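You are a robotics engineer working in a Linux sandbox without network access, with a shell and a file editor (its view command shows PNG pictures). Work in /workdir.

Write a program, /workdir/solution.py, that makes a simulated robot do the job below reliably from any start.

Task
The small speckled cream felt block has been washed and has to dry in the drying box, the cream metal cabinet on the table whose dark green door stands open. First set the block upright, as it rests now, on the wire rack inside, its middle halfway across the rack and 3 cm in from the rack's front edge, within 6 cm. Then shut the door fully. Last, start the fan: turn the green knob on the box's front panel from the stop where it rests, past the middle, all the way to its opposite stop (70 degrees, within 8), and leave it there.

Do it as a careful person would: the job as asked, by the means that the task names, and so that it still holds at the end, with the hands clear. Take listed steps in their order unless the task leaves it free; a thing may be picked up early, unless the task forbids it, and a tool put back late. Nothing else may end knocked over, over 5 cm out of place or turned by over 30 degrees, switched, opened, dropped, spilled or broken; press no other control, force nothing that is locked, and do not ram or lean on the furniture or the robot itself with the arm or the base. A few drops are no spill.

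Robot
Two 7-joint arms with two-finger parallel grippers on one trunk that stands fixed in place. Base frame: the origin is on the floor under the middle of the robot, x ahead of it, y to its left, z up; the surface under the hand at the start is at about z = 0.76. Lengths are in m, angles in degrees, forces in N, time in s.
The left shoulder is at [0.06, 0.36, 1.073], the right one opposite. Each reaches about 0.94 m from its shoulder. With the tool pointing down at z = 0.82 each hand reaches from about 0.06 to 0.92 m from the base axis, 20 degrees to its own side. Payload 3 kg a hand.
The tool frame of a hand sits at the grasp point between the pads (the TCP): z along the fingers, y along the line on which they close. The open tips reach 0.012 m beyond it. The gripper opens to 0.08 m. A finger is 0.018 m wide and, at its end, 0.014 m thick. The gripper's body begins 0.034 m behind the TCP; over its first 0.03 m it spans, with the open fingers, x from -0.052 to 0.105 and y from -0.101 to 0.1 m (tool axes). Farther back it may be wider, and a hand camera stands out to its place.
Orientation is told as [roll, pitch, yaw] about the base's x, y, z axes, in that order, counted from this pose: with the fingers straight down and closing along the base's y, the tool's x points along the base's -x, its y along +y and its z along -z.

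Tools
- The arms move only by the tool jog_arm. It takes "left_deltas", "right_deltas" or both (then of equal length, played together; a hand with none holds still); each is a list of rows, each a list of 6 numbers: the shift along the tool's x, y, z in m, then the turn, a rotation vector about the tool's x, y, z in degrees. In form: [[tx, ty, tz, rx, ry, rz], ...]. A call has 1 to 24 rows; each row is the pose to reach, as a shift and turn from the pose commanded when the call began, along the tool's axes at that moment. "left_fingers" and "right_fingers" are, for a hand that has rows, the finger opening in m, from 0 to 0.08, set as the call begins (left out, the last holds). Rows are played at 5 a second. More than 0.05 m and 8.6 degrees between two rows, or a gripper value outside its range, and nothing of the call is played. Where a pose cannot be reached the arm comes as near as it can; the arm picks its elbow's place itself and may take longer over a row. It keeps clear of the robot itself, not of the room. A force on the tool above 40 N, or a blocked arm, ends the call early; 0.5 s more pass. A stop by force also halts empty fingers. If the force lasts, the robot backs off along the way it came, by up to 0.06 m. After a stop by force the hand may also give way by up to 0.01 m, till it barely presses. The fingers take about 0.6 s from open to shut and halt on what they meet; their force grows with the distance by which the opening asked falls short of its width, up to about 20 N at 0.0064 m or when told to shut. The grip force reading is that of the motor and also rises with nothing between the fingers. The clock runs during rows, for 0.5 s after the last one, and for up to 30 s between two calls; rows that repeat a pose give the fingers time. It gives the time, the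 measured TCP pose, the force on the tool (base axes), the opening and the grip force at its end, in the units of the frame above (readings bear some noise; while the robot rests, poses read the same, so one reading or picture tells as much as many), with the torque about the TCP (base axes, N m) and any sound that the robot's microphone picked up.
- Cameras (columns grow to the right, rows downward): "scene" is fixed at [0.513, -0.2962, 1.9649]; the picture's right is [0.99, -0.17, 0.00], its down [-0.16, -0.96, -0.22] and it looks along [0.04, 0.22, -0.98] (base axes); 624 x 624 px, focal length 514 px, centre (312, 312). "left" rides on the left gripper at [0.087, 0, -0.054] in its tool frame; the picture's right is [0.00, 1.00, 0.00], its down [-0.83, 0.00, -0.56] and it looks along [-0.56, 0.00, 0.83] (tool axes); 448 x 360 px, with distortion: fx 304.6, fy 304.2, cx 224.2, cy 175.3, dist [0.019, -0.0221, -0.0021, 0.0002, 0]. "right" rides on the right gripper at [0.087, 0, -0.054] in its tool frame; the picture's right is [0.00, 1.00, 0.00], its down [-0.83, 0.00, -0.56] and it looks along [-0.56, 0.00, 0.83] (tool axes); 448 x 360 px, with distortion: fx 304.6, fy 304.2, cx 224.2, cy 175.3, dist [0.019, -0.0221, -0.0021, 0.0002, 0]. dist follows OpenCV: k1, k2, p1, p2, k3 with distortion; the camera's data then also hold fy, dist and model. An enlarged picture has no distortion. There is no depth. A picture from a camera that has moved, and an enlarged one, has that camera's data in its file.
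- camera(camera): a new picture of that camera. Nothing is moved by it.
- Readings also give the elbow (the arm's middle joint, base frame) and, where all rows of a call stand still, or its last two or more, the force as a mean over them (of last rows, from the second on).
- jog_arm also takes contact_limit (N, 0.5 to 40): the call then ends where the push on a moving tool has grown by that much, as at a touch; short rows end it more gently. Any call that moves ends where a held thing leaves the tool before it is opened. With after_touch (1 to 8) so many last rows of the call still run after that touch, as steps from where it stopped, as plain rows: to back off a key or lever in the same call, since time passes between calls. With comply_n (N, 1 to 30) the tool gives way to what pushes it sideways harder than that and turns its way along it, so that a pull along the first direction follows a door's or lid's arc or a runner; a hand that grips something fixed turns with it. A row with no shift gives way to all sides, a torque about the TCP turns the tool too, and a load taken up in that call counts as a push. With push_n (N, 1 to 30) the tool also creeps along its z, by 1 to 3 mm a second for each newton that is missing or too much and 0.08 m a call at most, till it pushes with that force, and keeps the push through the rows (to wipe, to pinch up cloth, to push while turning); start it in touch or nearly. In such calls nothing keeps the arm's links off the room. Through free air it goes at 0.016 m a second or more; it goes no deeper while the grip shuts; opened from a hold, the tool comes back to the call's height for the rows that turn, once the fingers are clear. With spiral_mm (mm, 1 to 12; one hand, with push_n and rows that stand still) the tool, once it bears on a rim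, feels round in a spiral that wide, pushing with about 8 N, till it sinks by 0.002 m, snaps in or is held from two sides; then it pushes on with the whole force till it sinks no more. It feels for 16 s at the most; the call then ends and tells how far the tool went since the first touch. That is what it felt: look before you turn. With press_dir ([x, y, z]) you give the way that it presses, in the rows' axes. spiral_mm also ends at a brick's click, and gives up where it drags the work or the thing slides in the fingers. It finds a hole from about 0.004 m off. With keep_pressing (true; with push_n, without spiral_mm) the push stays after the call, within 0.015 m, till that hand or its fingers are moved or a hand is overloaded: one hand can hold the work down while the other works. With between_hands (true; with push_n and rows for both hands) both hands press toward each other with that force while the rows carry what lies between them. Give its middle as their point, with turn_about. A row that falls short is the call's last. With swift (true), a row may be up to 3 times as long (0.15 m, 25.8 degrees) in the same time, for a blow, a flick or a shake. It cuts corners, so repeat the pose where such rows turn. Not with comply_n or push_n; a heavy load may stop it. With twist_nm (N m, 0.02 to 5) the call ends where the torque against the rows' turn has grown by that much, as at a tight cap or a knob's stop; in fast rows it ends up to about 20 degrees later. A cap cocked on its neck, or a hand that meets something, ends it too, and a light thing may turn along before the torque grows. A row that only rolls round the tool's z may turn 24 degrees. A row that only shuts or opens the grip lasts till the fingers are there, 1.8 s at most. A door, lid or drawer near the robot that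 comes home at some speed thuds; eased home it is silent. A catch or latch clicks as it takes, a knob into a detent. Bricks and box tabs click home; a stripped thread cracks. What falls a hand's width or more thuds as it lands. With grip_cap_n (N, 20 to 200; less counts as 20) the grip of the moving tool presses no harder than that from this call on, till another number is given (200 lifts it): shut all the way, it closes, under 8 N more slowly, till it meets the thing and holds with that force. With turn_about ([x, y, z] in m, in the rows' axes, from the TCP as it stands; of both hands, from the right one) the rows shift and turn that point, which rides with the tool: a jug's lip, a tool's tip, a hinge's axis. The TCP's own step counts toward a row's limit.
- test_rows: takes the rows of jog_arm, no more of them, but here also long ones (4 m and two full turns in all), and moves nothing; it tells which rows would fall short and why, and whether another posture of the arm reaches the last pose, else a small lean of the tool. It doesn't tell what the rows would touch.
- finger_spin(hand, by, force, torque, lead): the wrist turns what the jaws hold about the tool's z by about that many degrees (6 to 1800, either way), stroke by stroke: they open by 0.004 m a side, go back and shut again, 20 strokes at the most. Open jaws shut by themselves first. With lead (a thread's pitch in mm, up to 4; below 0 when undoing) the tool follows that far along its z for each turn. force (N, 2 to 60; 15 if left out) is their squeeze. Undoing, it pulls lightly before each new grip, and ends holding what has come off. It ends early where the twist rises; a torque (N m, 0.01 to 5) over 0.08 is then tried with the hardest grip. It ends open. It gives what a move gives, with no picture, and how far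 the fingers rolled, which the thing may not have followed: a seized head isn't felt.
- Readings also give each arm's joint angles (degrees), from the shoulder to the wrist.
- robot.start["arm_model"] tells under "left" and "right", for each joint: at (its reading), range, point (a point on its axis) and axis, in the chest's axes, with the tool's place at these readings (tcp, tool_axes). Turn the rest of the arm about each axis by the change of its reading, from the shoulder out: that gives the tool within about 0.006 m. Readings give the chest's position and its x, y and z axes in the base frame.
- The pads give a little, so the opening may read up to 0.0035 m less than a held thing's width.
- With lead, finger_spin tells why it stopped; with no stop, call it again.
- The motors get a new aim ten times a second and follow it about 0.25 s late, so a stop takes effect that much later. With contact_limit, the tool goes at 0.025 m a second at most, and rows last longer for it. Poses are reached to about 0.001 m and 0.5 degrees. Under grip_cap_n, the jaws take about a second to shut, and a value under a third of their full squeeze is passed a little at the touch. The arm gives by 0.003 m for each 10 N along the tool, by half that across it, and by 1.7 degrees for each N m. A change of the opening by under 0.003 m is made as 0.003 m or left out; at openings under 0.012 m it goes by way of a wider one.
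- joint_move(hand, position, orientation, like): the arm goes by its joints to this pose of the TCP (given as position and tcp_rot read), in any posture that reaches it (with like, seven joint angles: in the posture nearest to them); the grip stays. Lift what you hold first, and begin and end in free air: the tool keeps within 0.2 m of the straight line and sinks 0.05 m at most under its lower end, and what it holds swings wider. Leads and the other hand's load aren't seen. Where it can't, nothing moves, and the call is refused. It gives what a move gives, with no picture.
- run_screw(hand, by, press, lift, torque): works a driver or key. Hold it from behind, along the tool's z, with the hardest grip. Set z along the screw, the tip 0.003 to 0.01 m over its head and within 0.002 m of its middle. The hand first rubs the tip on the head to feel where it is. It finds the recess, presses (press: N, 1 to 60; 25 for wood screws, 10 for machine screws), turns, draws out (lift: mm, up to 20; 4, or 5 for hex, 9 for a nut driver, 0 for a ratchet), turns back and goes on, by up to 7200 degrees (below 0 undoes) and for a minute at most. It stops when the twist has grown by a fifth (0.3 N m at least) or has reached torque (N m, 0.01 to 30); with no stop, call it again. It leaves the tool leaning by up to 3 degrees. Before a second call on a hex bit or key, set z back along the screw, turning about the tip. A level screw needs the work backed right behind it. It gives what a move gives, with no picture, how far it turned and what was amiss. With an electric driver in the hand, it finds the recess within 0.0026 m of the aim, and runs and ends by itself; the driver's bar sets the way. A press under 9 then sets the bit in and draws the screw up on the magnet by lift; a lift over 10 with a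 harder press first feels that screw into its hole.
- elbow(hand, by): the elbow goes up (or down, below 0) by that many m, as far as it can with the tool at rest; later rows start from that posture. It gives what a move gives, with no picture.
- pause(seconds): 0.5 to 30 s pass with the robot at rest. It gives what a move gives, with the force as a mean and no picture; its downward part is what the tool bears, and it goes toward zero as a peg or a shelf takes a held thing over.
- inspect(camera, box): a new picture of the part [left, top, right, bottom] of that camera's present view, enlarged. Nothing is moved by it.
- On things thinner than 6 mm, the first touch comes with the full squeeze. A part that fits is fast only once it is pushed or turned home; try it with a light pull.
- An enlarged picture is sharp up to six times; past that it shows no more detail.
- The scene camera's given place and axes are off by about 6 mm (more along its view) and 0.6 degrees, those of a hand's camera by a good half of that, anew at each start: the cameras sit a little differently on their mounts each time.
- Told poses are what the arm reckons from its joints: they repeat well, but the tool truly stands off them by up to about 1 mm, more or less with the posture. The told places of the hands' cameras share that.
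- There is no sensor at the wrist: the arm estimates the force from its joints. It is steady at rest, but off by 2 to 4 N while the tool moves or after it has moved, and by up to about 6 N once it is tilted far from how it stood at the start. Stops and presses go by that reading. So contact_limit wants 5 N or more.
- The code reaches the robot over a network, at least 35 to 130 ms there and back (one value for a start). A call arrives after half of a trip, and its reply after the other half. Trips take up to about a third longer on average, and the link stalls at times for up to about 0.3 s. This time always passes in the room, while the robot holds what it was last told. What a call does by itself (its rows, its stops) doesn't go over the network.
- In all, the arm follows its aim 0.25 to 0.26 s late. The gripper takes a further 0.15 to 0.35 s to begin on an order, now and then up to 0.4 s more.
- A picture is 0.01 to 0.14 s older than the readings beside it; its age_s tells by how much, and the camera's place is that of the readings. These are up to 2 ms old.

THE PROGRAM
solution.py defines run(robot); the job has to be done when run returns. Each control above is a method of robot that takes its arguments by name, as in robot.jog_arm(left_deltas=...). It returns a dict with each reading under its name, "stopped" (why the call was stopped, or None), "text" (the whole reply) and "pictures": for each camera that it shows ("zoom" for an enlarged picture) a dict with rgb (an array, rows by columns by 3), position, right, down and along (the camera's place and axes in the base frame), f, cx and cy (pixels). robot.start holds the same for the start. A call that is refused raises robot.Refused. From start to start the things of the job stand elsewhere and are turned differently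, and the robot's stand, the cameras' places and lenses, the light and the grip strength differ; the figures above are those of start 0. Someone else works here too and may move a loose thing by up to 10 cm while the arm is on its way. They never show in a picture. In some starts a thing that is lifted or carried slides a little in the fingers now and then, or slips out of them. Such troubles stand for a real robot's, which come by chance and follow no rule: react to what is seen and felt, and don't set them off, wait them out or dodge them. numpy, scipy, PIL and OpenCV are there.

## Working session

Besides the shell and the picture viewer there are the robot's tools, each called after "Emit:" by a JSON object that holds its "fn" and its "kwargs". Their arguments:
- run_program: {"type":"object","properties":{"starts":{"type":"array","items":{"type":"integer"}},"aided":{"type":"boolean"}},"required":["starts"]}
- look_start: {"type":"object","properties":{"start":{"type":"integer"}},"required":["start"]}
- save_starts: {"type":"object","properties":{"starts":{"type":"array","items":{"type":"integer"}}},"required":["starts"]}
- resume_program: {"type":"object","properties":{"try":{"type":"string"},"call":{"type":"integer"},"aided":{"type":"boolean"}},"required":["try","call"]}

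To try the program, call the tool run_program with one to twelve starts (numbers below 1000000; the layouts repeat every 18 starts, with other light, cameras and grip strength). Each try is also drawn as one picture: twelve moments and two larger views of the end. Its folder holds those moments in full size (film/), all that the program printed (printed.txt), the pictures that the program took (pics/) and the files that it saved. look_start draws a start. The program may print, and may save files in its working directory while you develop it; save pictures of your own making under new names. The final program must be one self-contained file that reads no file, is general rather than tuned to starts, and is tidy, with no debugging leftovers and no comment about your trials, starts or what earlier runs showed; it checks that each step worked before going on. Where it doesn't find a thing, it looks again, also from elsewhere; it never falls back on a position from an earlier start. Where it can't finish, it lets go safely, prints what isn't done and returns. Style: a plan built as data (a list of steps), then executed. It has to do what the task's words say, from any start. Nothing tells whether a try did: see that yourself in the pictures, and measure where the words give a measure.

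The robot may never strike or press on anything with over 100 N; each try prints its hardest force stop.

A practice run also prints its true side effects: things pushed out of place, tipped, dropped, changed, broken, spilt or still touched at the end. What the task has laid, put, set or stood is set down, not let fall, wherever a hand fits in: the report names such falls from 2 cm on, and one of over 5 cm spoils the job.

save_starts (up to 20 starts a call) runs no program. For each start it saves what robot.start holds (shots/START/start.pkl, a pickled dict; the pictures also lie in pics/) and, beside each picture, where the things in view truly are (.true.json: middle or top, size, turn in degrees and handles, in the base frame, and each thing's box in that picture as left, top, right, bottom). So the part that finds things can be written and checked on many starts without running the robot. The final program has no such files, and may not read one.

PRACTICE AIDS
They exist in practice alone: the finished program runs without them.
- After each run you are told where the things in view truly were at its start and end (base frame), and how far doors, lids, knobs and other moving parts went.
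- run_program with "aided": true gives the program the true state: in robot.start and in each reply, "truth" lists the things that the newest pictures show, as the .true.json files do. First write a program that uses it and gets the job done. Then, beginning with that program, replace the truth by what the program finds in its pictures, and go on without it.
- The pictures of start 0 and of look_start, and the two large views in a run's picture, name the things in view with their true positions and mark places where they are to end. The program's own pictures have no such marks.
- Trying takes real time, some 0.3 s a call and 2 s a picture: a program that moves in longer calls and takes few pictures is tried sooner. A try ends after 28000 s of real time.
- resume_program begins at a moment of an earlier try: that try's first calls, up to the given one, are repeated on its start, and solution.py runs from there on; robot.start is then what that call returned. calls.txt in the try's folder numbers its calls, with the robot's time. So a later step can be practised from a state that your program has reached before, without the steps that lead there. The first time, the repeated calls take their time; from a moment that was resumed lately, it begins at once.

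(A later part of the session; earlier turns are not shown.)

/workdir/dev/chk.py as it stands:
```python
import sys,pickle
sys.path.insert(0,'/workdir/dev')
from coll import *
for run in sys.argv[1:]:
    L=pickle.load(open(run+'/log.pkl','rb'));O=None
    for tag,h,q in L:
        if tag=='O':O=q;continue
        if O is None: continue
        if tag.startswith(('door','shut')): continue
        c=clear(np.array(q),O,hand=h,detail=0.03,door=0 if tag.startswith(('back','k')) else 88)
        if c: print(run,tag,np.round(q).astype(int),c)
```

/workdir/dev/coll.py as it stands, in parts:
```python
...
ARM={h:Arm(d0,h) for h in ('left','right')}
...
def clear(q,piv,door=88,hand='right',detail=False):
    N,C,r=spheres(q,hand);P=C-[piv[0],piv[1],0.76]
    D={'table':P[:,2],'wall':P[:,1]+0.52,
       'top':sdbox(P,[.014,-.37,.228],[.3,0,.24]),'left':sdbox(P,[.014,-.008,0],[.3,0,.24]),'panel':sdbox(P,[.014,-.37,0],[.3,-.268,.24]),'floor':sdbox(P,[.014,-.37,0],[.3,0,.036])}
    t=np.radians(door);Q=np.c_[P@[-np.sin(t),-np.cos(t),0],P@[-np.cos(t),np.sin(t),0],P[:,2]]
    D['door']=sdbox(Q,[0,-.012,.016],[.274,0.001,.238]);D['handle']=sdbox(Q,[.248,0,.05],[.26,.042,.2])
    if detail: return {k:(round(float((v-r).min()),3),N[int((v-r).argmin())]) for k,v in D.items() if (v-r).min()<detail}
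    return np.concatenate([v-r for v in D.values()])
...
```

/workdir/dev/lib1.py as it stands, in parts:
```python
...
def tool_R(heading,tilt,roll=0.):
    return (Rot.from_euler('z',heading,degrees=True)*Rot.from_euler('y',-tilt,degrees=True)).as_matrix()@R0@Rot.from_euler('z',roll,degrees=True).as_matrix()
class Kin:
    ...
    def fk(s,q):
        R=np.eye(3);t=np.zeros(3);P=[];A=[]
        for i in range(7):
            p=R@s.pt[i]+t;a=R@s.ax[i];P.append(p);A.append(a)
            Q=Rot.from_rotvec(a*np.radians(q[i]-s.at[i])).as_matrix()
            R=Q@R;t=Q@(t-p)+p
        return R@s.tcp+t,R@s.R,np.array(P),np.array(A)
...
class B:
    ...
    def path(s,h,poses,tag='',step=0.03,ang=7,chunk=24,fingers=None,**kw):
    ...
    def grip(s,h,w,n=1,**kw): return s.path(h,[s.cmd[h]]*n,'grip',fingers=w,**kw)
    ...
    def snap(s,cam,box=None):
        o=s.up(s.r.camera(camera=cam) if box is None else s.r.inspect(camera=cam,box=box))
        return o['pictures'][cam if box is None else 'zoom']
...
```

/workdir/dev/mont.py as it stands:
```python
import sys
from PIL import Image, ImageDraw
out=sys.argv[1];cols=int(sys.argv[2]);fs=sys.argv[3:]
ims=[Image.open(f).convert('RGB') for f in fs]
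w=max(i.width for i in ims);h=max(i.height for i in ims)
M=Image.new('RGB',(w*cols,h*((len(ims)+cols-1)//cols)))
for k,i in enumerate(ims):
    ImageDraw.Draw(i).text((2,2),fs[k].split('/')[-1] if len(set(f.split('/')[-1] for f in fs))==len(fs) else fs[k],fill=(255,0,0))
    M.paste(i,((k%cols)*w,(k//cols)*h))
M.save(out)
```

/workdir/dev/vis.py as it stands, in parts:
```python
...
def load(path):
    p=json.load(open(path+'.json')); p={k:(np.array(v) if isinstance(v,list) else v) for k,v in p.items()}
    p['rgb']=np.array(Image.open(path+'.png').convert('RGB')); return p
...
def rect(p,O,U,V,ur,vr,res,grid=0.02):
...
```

```bash
cd /workdir; python3 dev/chk.py runs/006_start5; ls runs/006_start5/pics/*.png; cd runs/006_start5/pics; python3 /workdir/dev/mont.py /workdir/pics/m.png 3 $(ls *.png | tail -6)
```

```text
runs/006_start5/pics/079_right.png
runs/006_start5/pics/080_zoom.png
runs/006_start5/pics/085_right.png
runs/006_start5/pics/086_scene.png
runs/006_start5/pics/088_right.png
runs/006_start5/pics/089_scene.png
```

View /workdir/pics/m.png

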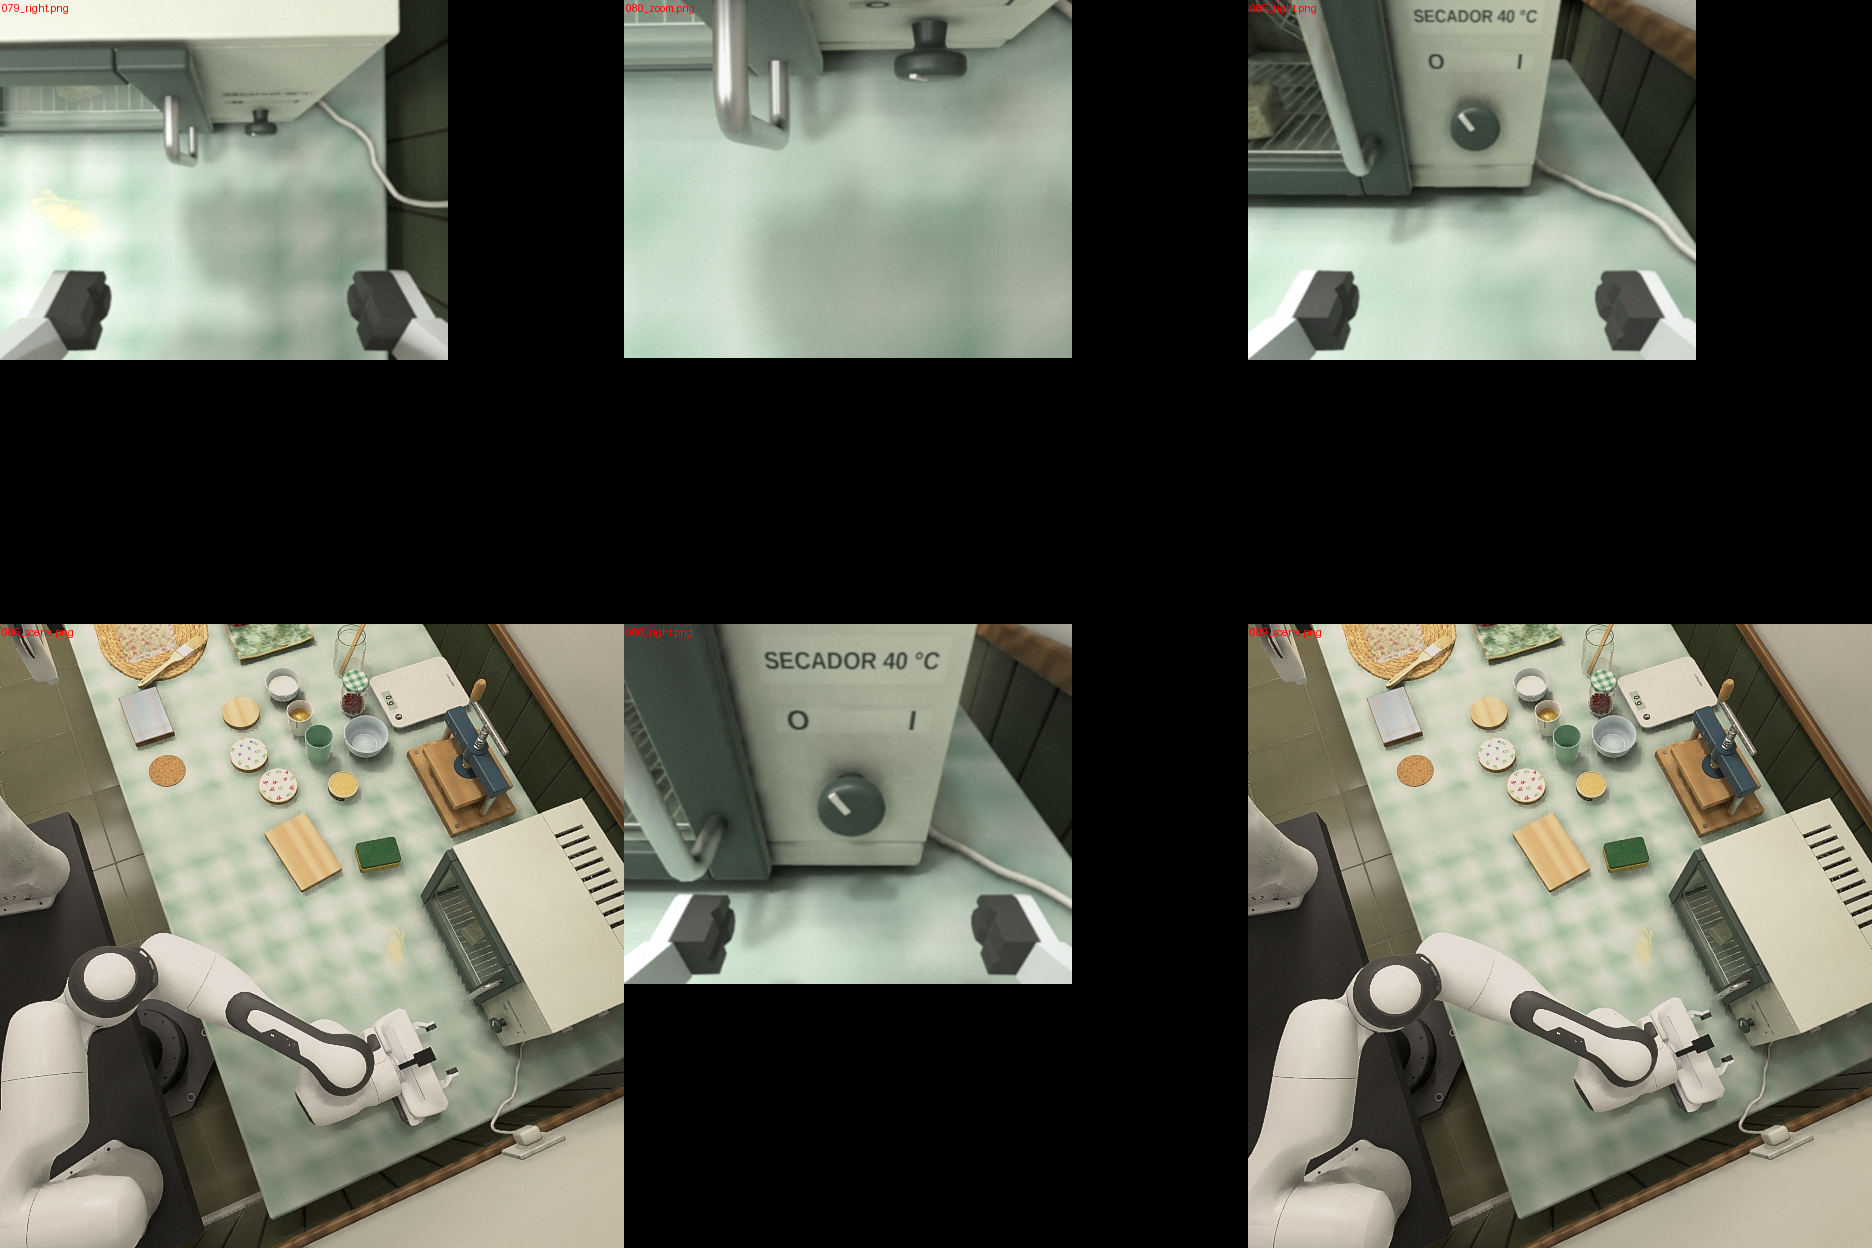

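```bash
cd /workdir/dev; python3 - <<'E'
from vis import *
D='../runs/006_start5/pics/'
a=rect(load(D+'080_zoom'),[0.86,-0.354,0.84],[0,-1,0],[-1,0,0],(-0.1,0.05),(-0.02,0.08),0.0002,0.01)
b=rect(load(D+'080_zoom'),[0.86,-0.354,0.95],[0,-1,0],[-1,0,0],(-0.1,0.05),(-0.02,0.08),0.0002,0.01)
c=rect(load(D+'088_right'),[0.86,-0.354,0.84],[0,-1,0],[0,0,-1],(-0.1,0.05),(-0.07,0.08),0.0002,0.01)
d=rect(load(D+'088_right'),[0.835,-0.354,0.84],[0,-1,0],[0,0,-1],(-0.1,0.05),(-0.07,0.08),0.0002,0.01)
Image.fromarray(np.vstack([np.hstack([a,b]),np.hstack([c,d])])).save('../pics/m.png')
E
```

```text
(no output)
```

View /workdir/pics/m.png

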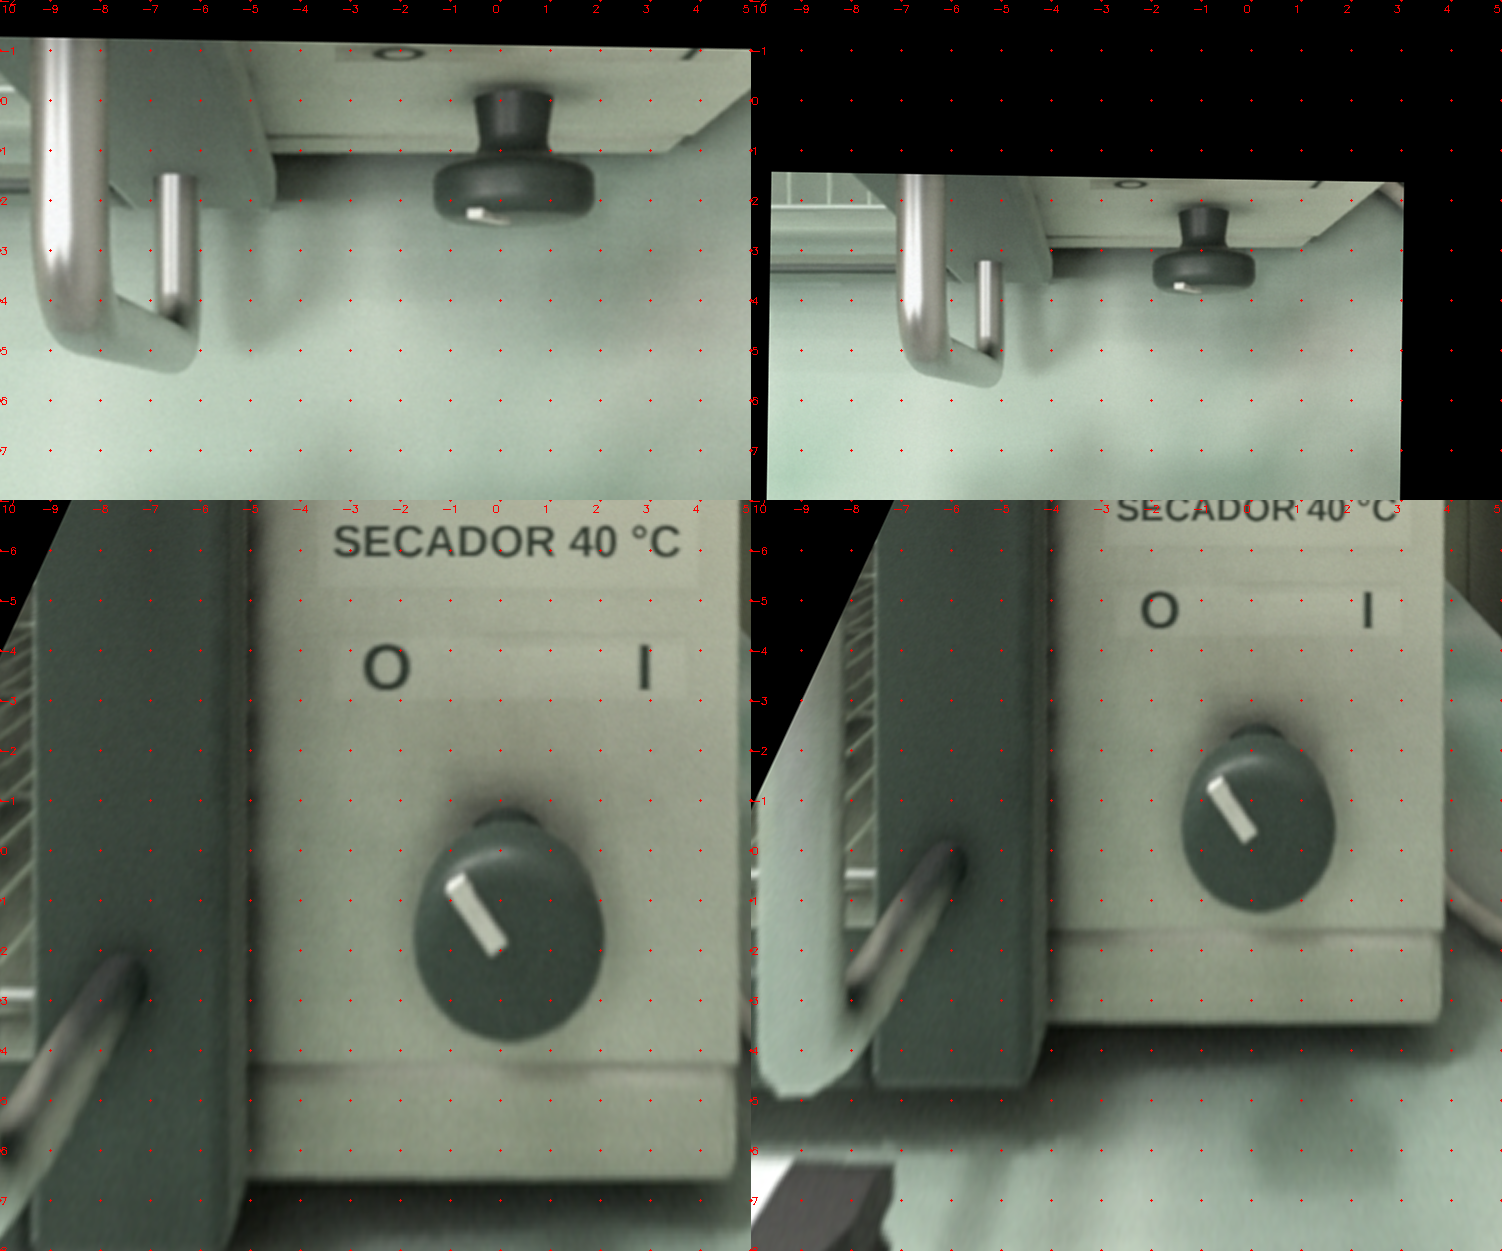

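```bash
cd /workdir; cat dev/lib1.py > solution.py; cat >> solution.py <<'E'
def run(robot):
    b=B(robot); K=Kin(robot.start,'right')
    O=np.array([0.846,-0.032,0.76])
    b.log.append(('O','O',O))
    def kp(out,roll): return O+[0.014-out,-0.322,0.08],tool_R(0,90,180+roll)
    def knob():
        b.snap('right'); print('knob',b.T['drying box knob']['now'])
    b.path('right',[kp(0.07,-27)],'k',fingers=0.05); knob()
    b.path('right',[kp(0.027,-27)],'k',step=0.01,contact_limit=8); knob()
    b.grip('right',0.0); knob()
    for r in (-17,-7,3,13,27):
        b.path('right',[kp(0.027,r)],'kturn',ang=4,twist_nm=0.5); knob()
    b.grip('right',0.05); knob()
    b.path('right',[kp(0.027,-10)],'k'); knob()
    b.grip('right',0.0); knob()
    b.path('right',[kp(0.027,12)],'kturn',ang=2,twist_nm=0.5); knob()
    b.grip('right',0.05); knob()
    b.path('right',[kp(0.07,0)],'k'); knob()
E
```

```text
(no output)
```

Emit:
{"fn": "resume_program", "kwargs": {"try": "runs/006_start5", "call": 71, "aided": true}}

```text
start 5: the program ran to its end; ended at 132 s after 28 calls; force stops 0; side effects: none; picture: runs/007_start5/film.png
truly, at the start (base frame, m): felt block middle [0.417, 0.081, 0.774], turned -66.0 degrees; drying box rack top [0.97, -0.17, 0.802], turned -90.0 degrees; drying box door middle [0.702, -0.042, 0.887], turned to 88.0 degrees (shut 0.0, open 110.0); drying box knob middle [0.844, -0.354, 0.84], turned to -35.0 degrees (shut -35.0, open 35.0); drying box plug middle [0.77, -0.548, 0.92], turned 180.0 degrees; wooden plaque middle [0.645, 0.17, 0.768], turned -81.0 degrees; drying box cord middle [0.821, -0.49, 0.791]; sponge middle [0.8, 0.095, 0.776]; berry coaster middle [0.655, 0.355, 0.767], turned -10.0 degrees;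 wax tin middle [0.8, 0.295, 0.77], turned -90.0 degrees
truly, at the end (base frame, m): felt block middle [0.908, -0.162, 0.816], turned -165.0 degrees; drying box rack top [0.97, -0.17, 0.802], turned -90.0 degrees; drying box door middle [0.851, -0.176, 0.887], turned to -0.0 degrees (shut 0.0, open 110.0); drying box knob middle [0.844, -0.354, 0.84], turned to 33.7 degrees (shut -35.0, open 35.0); drying box cord middle [0.821, -0.49, 0.791]; drying box plug middle [0.77, -0.548, 0.92], turned 180.0 degrees; drying box fan middle [1.111, -0.165, 0.895], turned to 67114.6 degrees (shut 0.0, open 360.0); cork facing middle [0.42, 0.5, 0.761], turned -90.0 degrees; old plaque middle [0.42, 0.665, 0.769], turned -90.0 degrees
truly, parts that move: drying box door turns from 0 (shut) to 110 (open) degrees: 88 at the start, -0 to 88 on the way, -0 at the end; drying box knob turns from -35 (shut) to 35 (open) degrees: -35 at the start, -35 to 33.7 on the way, 33.7 at the end; drying box fan turns from 0 (shut) to 360 (open) degrees: 0 at the start, 0 to 67114.6 on the way, 67114.6 at the end
.  -0.1] 0.3 [  62   86  -64  105 -152   48   27] F [0.0, -0.8, 1.2] T [0.24, 0.09, -0.03] op 0.0495 0.0 
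knob -35.0
k        t=110.5 right [ 0.833 -0.354  0.84 ] err [-0.3  0.3 -0.9] 0.3 [  56   86  -64   94 -152   44   25] F [0.8, -1.4, 1.1] T [0.11, 0.13, 0.08] op 0.0495 0.2 
knob -35.0
grip     t=112.4 right [ 0.833 -0.354  0.84 ] err [-0.4  0.   0.7] 0.4 [  56   86  -64   95 -152   44   25] F [0.7, -0.8, 2.7] T [0.01, -0.07, -0.47] op 0.0316 34.0 
knob -35.0
kturn    t=113.8 right [ 0.833 -0.354  0.84 ] err [-0.4  0.   0.7] 0.2 [  54   83  -62   95 -154   46   32] F [-1.1, -4.1, 3.6] T [0.16, -0.27, -0.16] op 0.0316 33.6 
knob -25.2
kturn    t=115.3 right [ 0.833 -0.354  0.84 ] err [-0.4 -0.1  0.7] 0.4 [  53   80  -60   95 -155   47   39] F [-0.2, -3.5, 5.2] T [0.17, 0.2, 0.28] op 0.0316 34.1 
knob -15.0
kturn    t=116.7 right [ 0.833 -0.354  0.84 ] err [-0.4 -0.1  0.7] 0.2 [  51   77  -57   96 -156   48   46] F [0.0, -2.6, 4.6] T [0.2, 0.14, -0.12] op 0.0316 33.9 
knob -5.3
kturn    t=118.1 right [ 0.833 -0.354  0.84 ] err [-0.4 -0.1  0.8] 0.4 [  50   75  -55   96 -157   49   54] F [-0.7, -3.1, 2.7] T [0.29, 0.06, -0.22] op 0.0316 33.9 
knob 5.1
kturn    t=119.8 right [ 0.833 -0.354  0.84 ] err [-0.4 -0.1  0.8] 0.2 [  47   71  -52   96 -159   51   64] F [-0.4, -3.0, 4.7] T [0.17, 0.28, -0.02] op 0.0316 34.1 
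knob 18.6
grip     t=121.6 right [ 0.833 -0.354  0.84 ] err [-0.4  0.   0.8] 0.2 [  47   71  -52   96 -159   51   64] F [0.9, -0.8, 1.5] T [0.18, 0.21, 0.04] op 0.0503 0.1 
knob 18.6
k        t=123.7 right [ 0.833 -0.354  0.84 ] err [ 0.  -0.1 -0.1] 0.4 [  53   81  -60   95 -155   47   37] F [0.3, -1.4, 1.5] T [0.18, 0.18, 0.02] op 0.0503 0.1 
knob 18.6
grip     t=125.6 right [ 0.833 -0.354  0.84 ] err [ 0.  -0.5  0. ] 0.3 [  53   81  -60   95 -155   47   37] F [0.6, -2.8, 1.8] T [0.12, 0.14, -0.02] op 0.0316 34.3 
knob 18.4
kturn    t=128.6 right [ 0.833 -0.354  0.84 ] err [ 0.  -0.4  0.3] 4.6 [  50   75  -56   96 -157   49   49] F [1.3, -0.9, 1.8] T [0.21, 0.22, -0.43] op 0.0316 33.8 ['stopped in row 12 (right hand): the torque grew by the amount asked; the commanded pose is now the measured one']
knob 33.7
grip     t=130.1 right [ 0.833 -0.354  0.84 ] err [0.  0.1 0. ] 0.0 [  50   75  -56   96 -157   49   49] F [0.9, -0.9, 1.3] T [0.25, 0.18, 0.02] op 0.0503 0.1 
knob 33.7
k        t=131.4 right [ 0.79  -0.354  0.84 ] err [-0.6 -0.1  0.3] 0.1 [  57   74  -58  107 -156   53   44] F [1.9, -1.0, 1.1] T [0.23, 0.15, 0.05] op 0.0503 0.1 
knob 33.7
```

```bash
cd /workdir/dev; cat > t5.py <<'E'
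from coll import *
np.set_printoptions(precision=3,suppress=True,linewidth=190)
a=ARM['right']
def ik(p,R,q0,w,margin):
    q0=np.array(q0,float)
    def f(q):
        x,Q,P,A=a.fk(q)
        lim=np.maximum(0,margin-np.minimum(q-a.rng[:,0],a.rng[:,1]-q))
        return np.concatenate([(x-p)*300,Rot.from_matrix(R@Q.T).as_rotvec()*100,lim*0.02,(q-q0)*np.array(w)*0.002])
    r=least_squares(f,np.clip(q0,a.rng[:,0]+2,a.rng[:,1]-2),bounds=(a.rng[:,0]+1,a.rng[:,1]-1),max_nfev=100)
    return r.x,np.linalg.norm(r.fun[:6])/300
ALL=[(0.896,-0.082),(0.846,-0.132),(0.746,-0.132),(0.846,-0.032),(0.846,-0.182),(0.896,-0.232),(0.746,-0.332),(0.796,-0.082),(0.896,-0.282),(0.796,-0.382),(0.846,-0.232)]
for piv in sorted(ALL,key=lambda p:-p[1]):
    O=np.array([*piv,0.76])
    for seed in ([55,70,-55,100,-155,50,45],[-25,45,10,100,150,55,0]):
        q,e=ik(O+[-0.013,-0.322,0.08],tool_R(0,90,180),seed,[0,0,1,0,0,0,0],8)
        q2,e2=ik(O+[-0.12,-0.322,0.09],tool_R(0,90,180),q,[1]*7,6)
        print(piv,q.round(0),round(e,4),'elb-knob %.3f'%(a.fk(q)[2][3][1]-O[1]+0.322),{k:v for k,v in clear(q,piv,0,detail=0.06).items() if v[1] not in('hand','cam','black','l7')},q2.round(0),round(e2,4),{k:v for k,v in clear(q2,piv,0,detail=0.06).items() if v[1] not in('hand','cam','black','l7')})
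E
python3 t5.py
```

```text
(0.846, -0.032) [  51.   78.  -58.   96. -156.   48.   43.] 0.0 elb-knob 0.198 {} [  66.   72.  -59.  121. -155.   58.   47.] 0.0 {}
(0.846, -0.032) [-50.  78.  58.  96. 157.  49. -44.] 0.0 elb-knob -0.206 {'wall': (-0.099, 'elbow')} [-65.  72.  59. 121. 156.  59. -48.] 0.0 {'wall': (-0.151, 'elbow')}
(0.896, -0.082) [  43.   88.  -64.   81. -156.   43.   51.] 0.0 elb-knob 0.207 {} [  60.   83.  -64.  110. -157.   55.   57.] 0.0 {}
(0.896, -0.082) [-40.  72.  47.  81. 157.  43. -29.] 0.0 elb-knob -0.112 {'wall': (-0.017, 'elbow')} [-54.  62.  49. 110. 158.  56. -32.] 0.0 {'wall': (-0.069, 'elbow')}
(0.796, -0.082) [  58.   83.  -63.  108. -156.   55.   55.] 0.0 elb-knob 0.274 {} [  71.   80.  -62.  131. -154.   64.   58.] 0.0 {}
(0.796, -0.082) [-53.  64.  49. 108. 157.  55. -32.] 0.0 elb-knob -0.164 {'wall': (-0.067, 'elbow')} [-65.  56.  51. 131. 155.  65. -33.] 0.0 {'wall': (-0.096, 'elbow')}
(0.846, -0.132) [  49.   91.  -67.   95. -157.   51.   61.] 0.0 elb-knob 0.280 {} [  63.   89.  -65.  120. -156.   62.   65.] 0.0 {}
(0.846, -0.132) [-41.  60.  36.  95. 157.  51. -18.] 0.0 elb-knob -0.071 {'wall': (0.017, 'elbow')} [-52.  49.  39. 120. 156.  62. -19.] 0.0 {'wall': (-0.006, 'elbow')}
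(0.746, -0.132) [  60.   87.  -64.  118. -156.   63.   62.] 0.0 elb-knob 0.333 {} [  72.   84.  -60.  139. -153.   72.   65.] 0.0 {}
(0.746, -0.132) [-48.  49.  36. 118. 157.  63. -17.] 0.0 elb-knob -0.085 {'wall': (0.001, 'elbow')} [-57.  39.  36. 139. 154.  73. -16.] 0.0 {'wall': (-0.002, 'elbow')}
(0.846, -0.182) [  43.   93.  -68.   94. -159.   55.   63.] 0.0 elb-knob 0.305 {} [  57.   90.  -66.  119. -158.   67.   67.] 0.0 {}
(0.846, -0.182) [-33.  56.  22.  93. 156.  53.  -4.] 0.0 elb-knob 0.006 {'wall': (0.058, 'l5')} [-40.  43.  23. 119. 156.  65.  -6.] 0.0 {'wall': (0.056, 'l5')}
(0.896, -0.232) [  30.   95.  -70.   76. -162.   50.   62.] 0.0 elb-knob 0.282 {} [  46.   94.  -69.  106. -160.   65.   69.] 0.0 {}
(0.896, -0.232) [-23.  63.  10.  74. 155.  47.   9.] 0.0 elb-knob 0.083 {} [-29.  46.  10. 105. 155.  61.   5.] 0.0 {}
(0.846, -0.232) [  38.   94.  -69.   91. -161.   58.   65.] 0.0 elb-knob 0.325 {} [  51.   94.  -67.  117. -159.   70.   70.] 0.0 {}
(0.846, -0.232) [-26.  55.  10.  90. 155.  54.   6.] 0.0 elb-knob 0.074 {} [-31.  41.  10. 116. 154.  66.   4.] 0.0 {}
(0.896, -0.282) [  23.   97.  -71.   71. -163.   52.   64.] 0.0 elb-knob 0.296 {} [  39.   95.  -70.  103. -162.   68.   70.] 0.0 {}
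(0.896, -0.282) [-26.  65.  10.  69. 148.  45.  14.] 0.0 elb-knob 0.115 {} [-33.  49.  10. 101. 149.  59.   8.] 0.0 {}
(0.746, -0.332) [  35.   96.  -68.  107. -163.   76.   70.] 0.0 elb-knob 0.409 {} [  41.   95.  -65.  128. -160.   90.   73.] 0.0 {}
(0.746, -0.332) [-40.  48.  10. 104. 143.  63.  10.] 0.0 elb-knob 0.121 {} [-46.  37.   8. 124. 138.  73.   8.] 0.0 {}
(0.796, -0.382) [  23.   98.  -71.   90. -163.   71.   69.] 0.0089 elb-knob 0.396 {} [  32.   97.  -69.  114. -163.   86.   74.] 0.0 {}
(0.796, -0.382) [-39.  57.  10.  87. 138.  56.  17.] 0.0 elb-knob 0.160 {} [-46.  44.   9. 110. 136.  67.  13.] 0.0 {}
```

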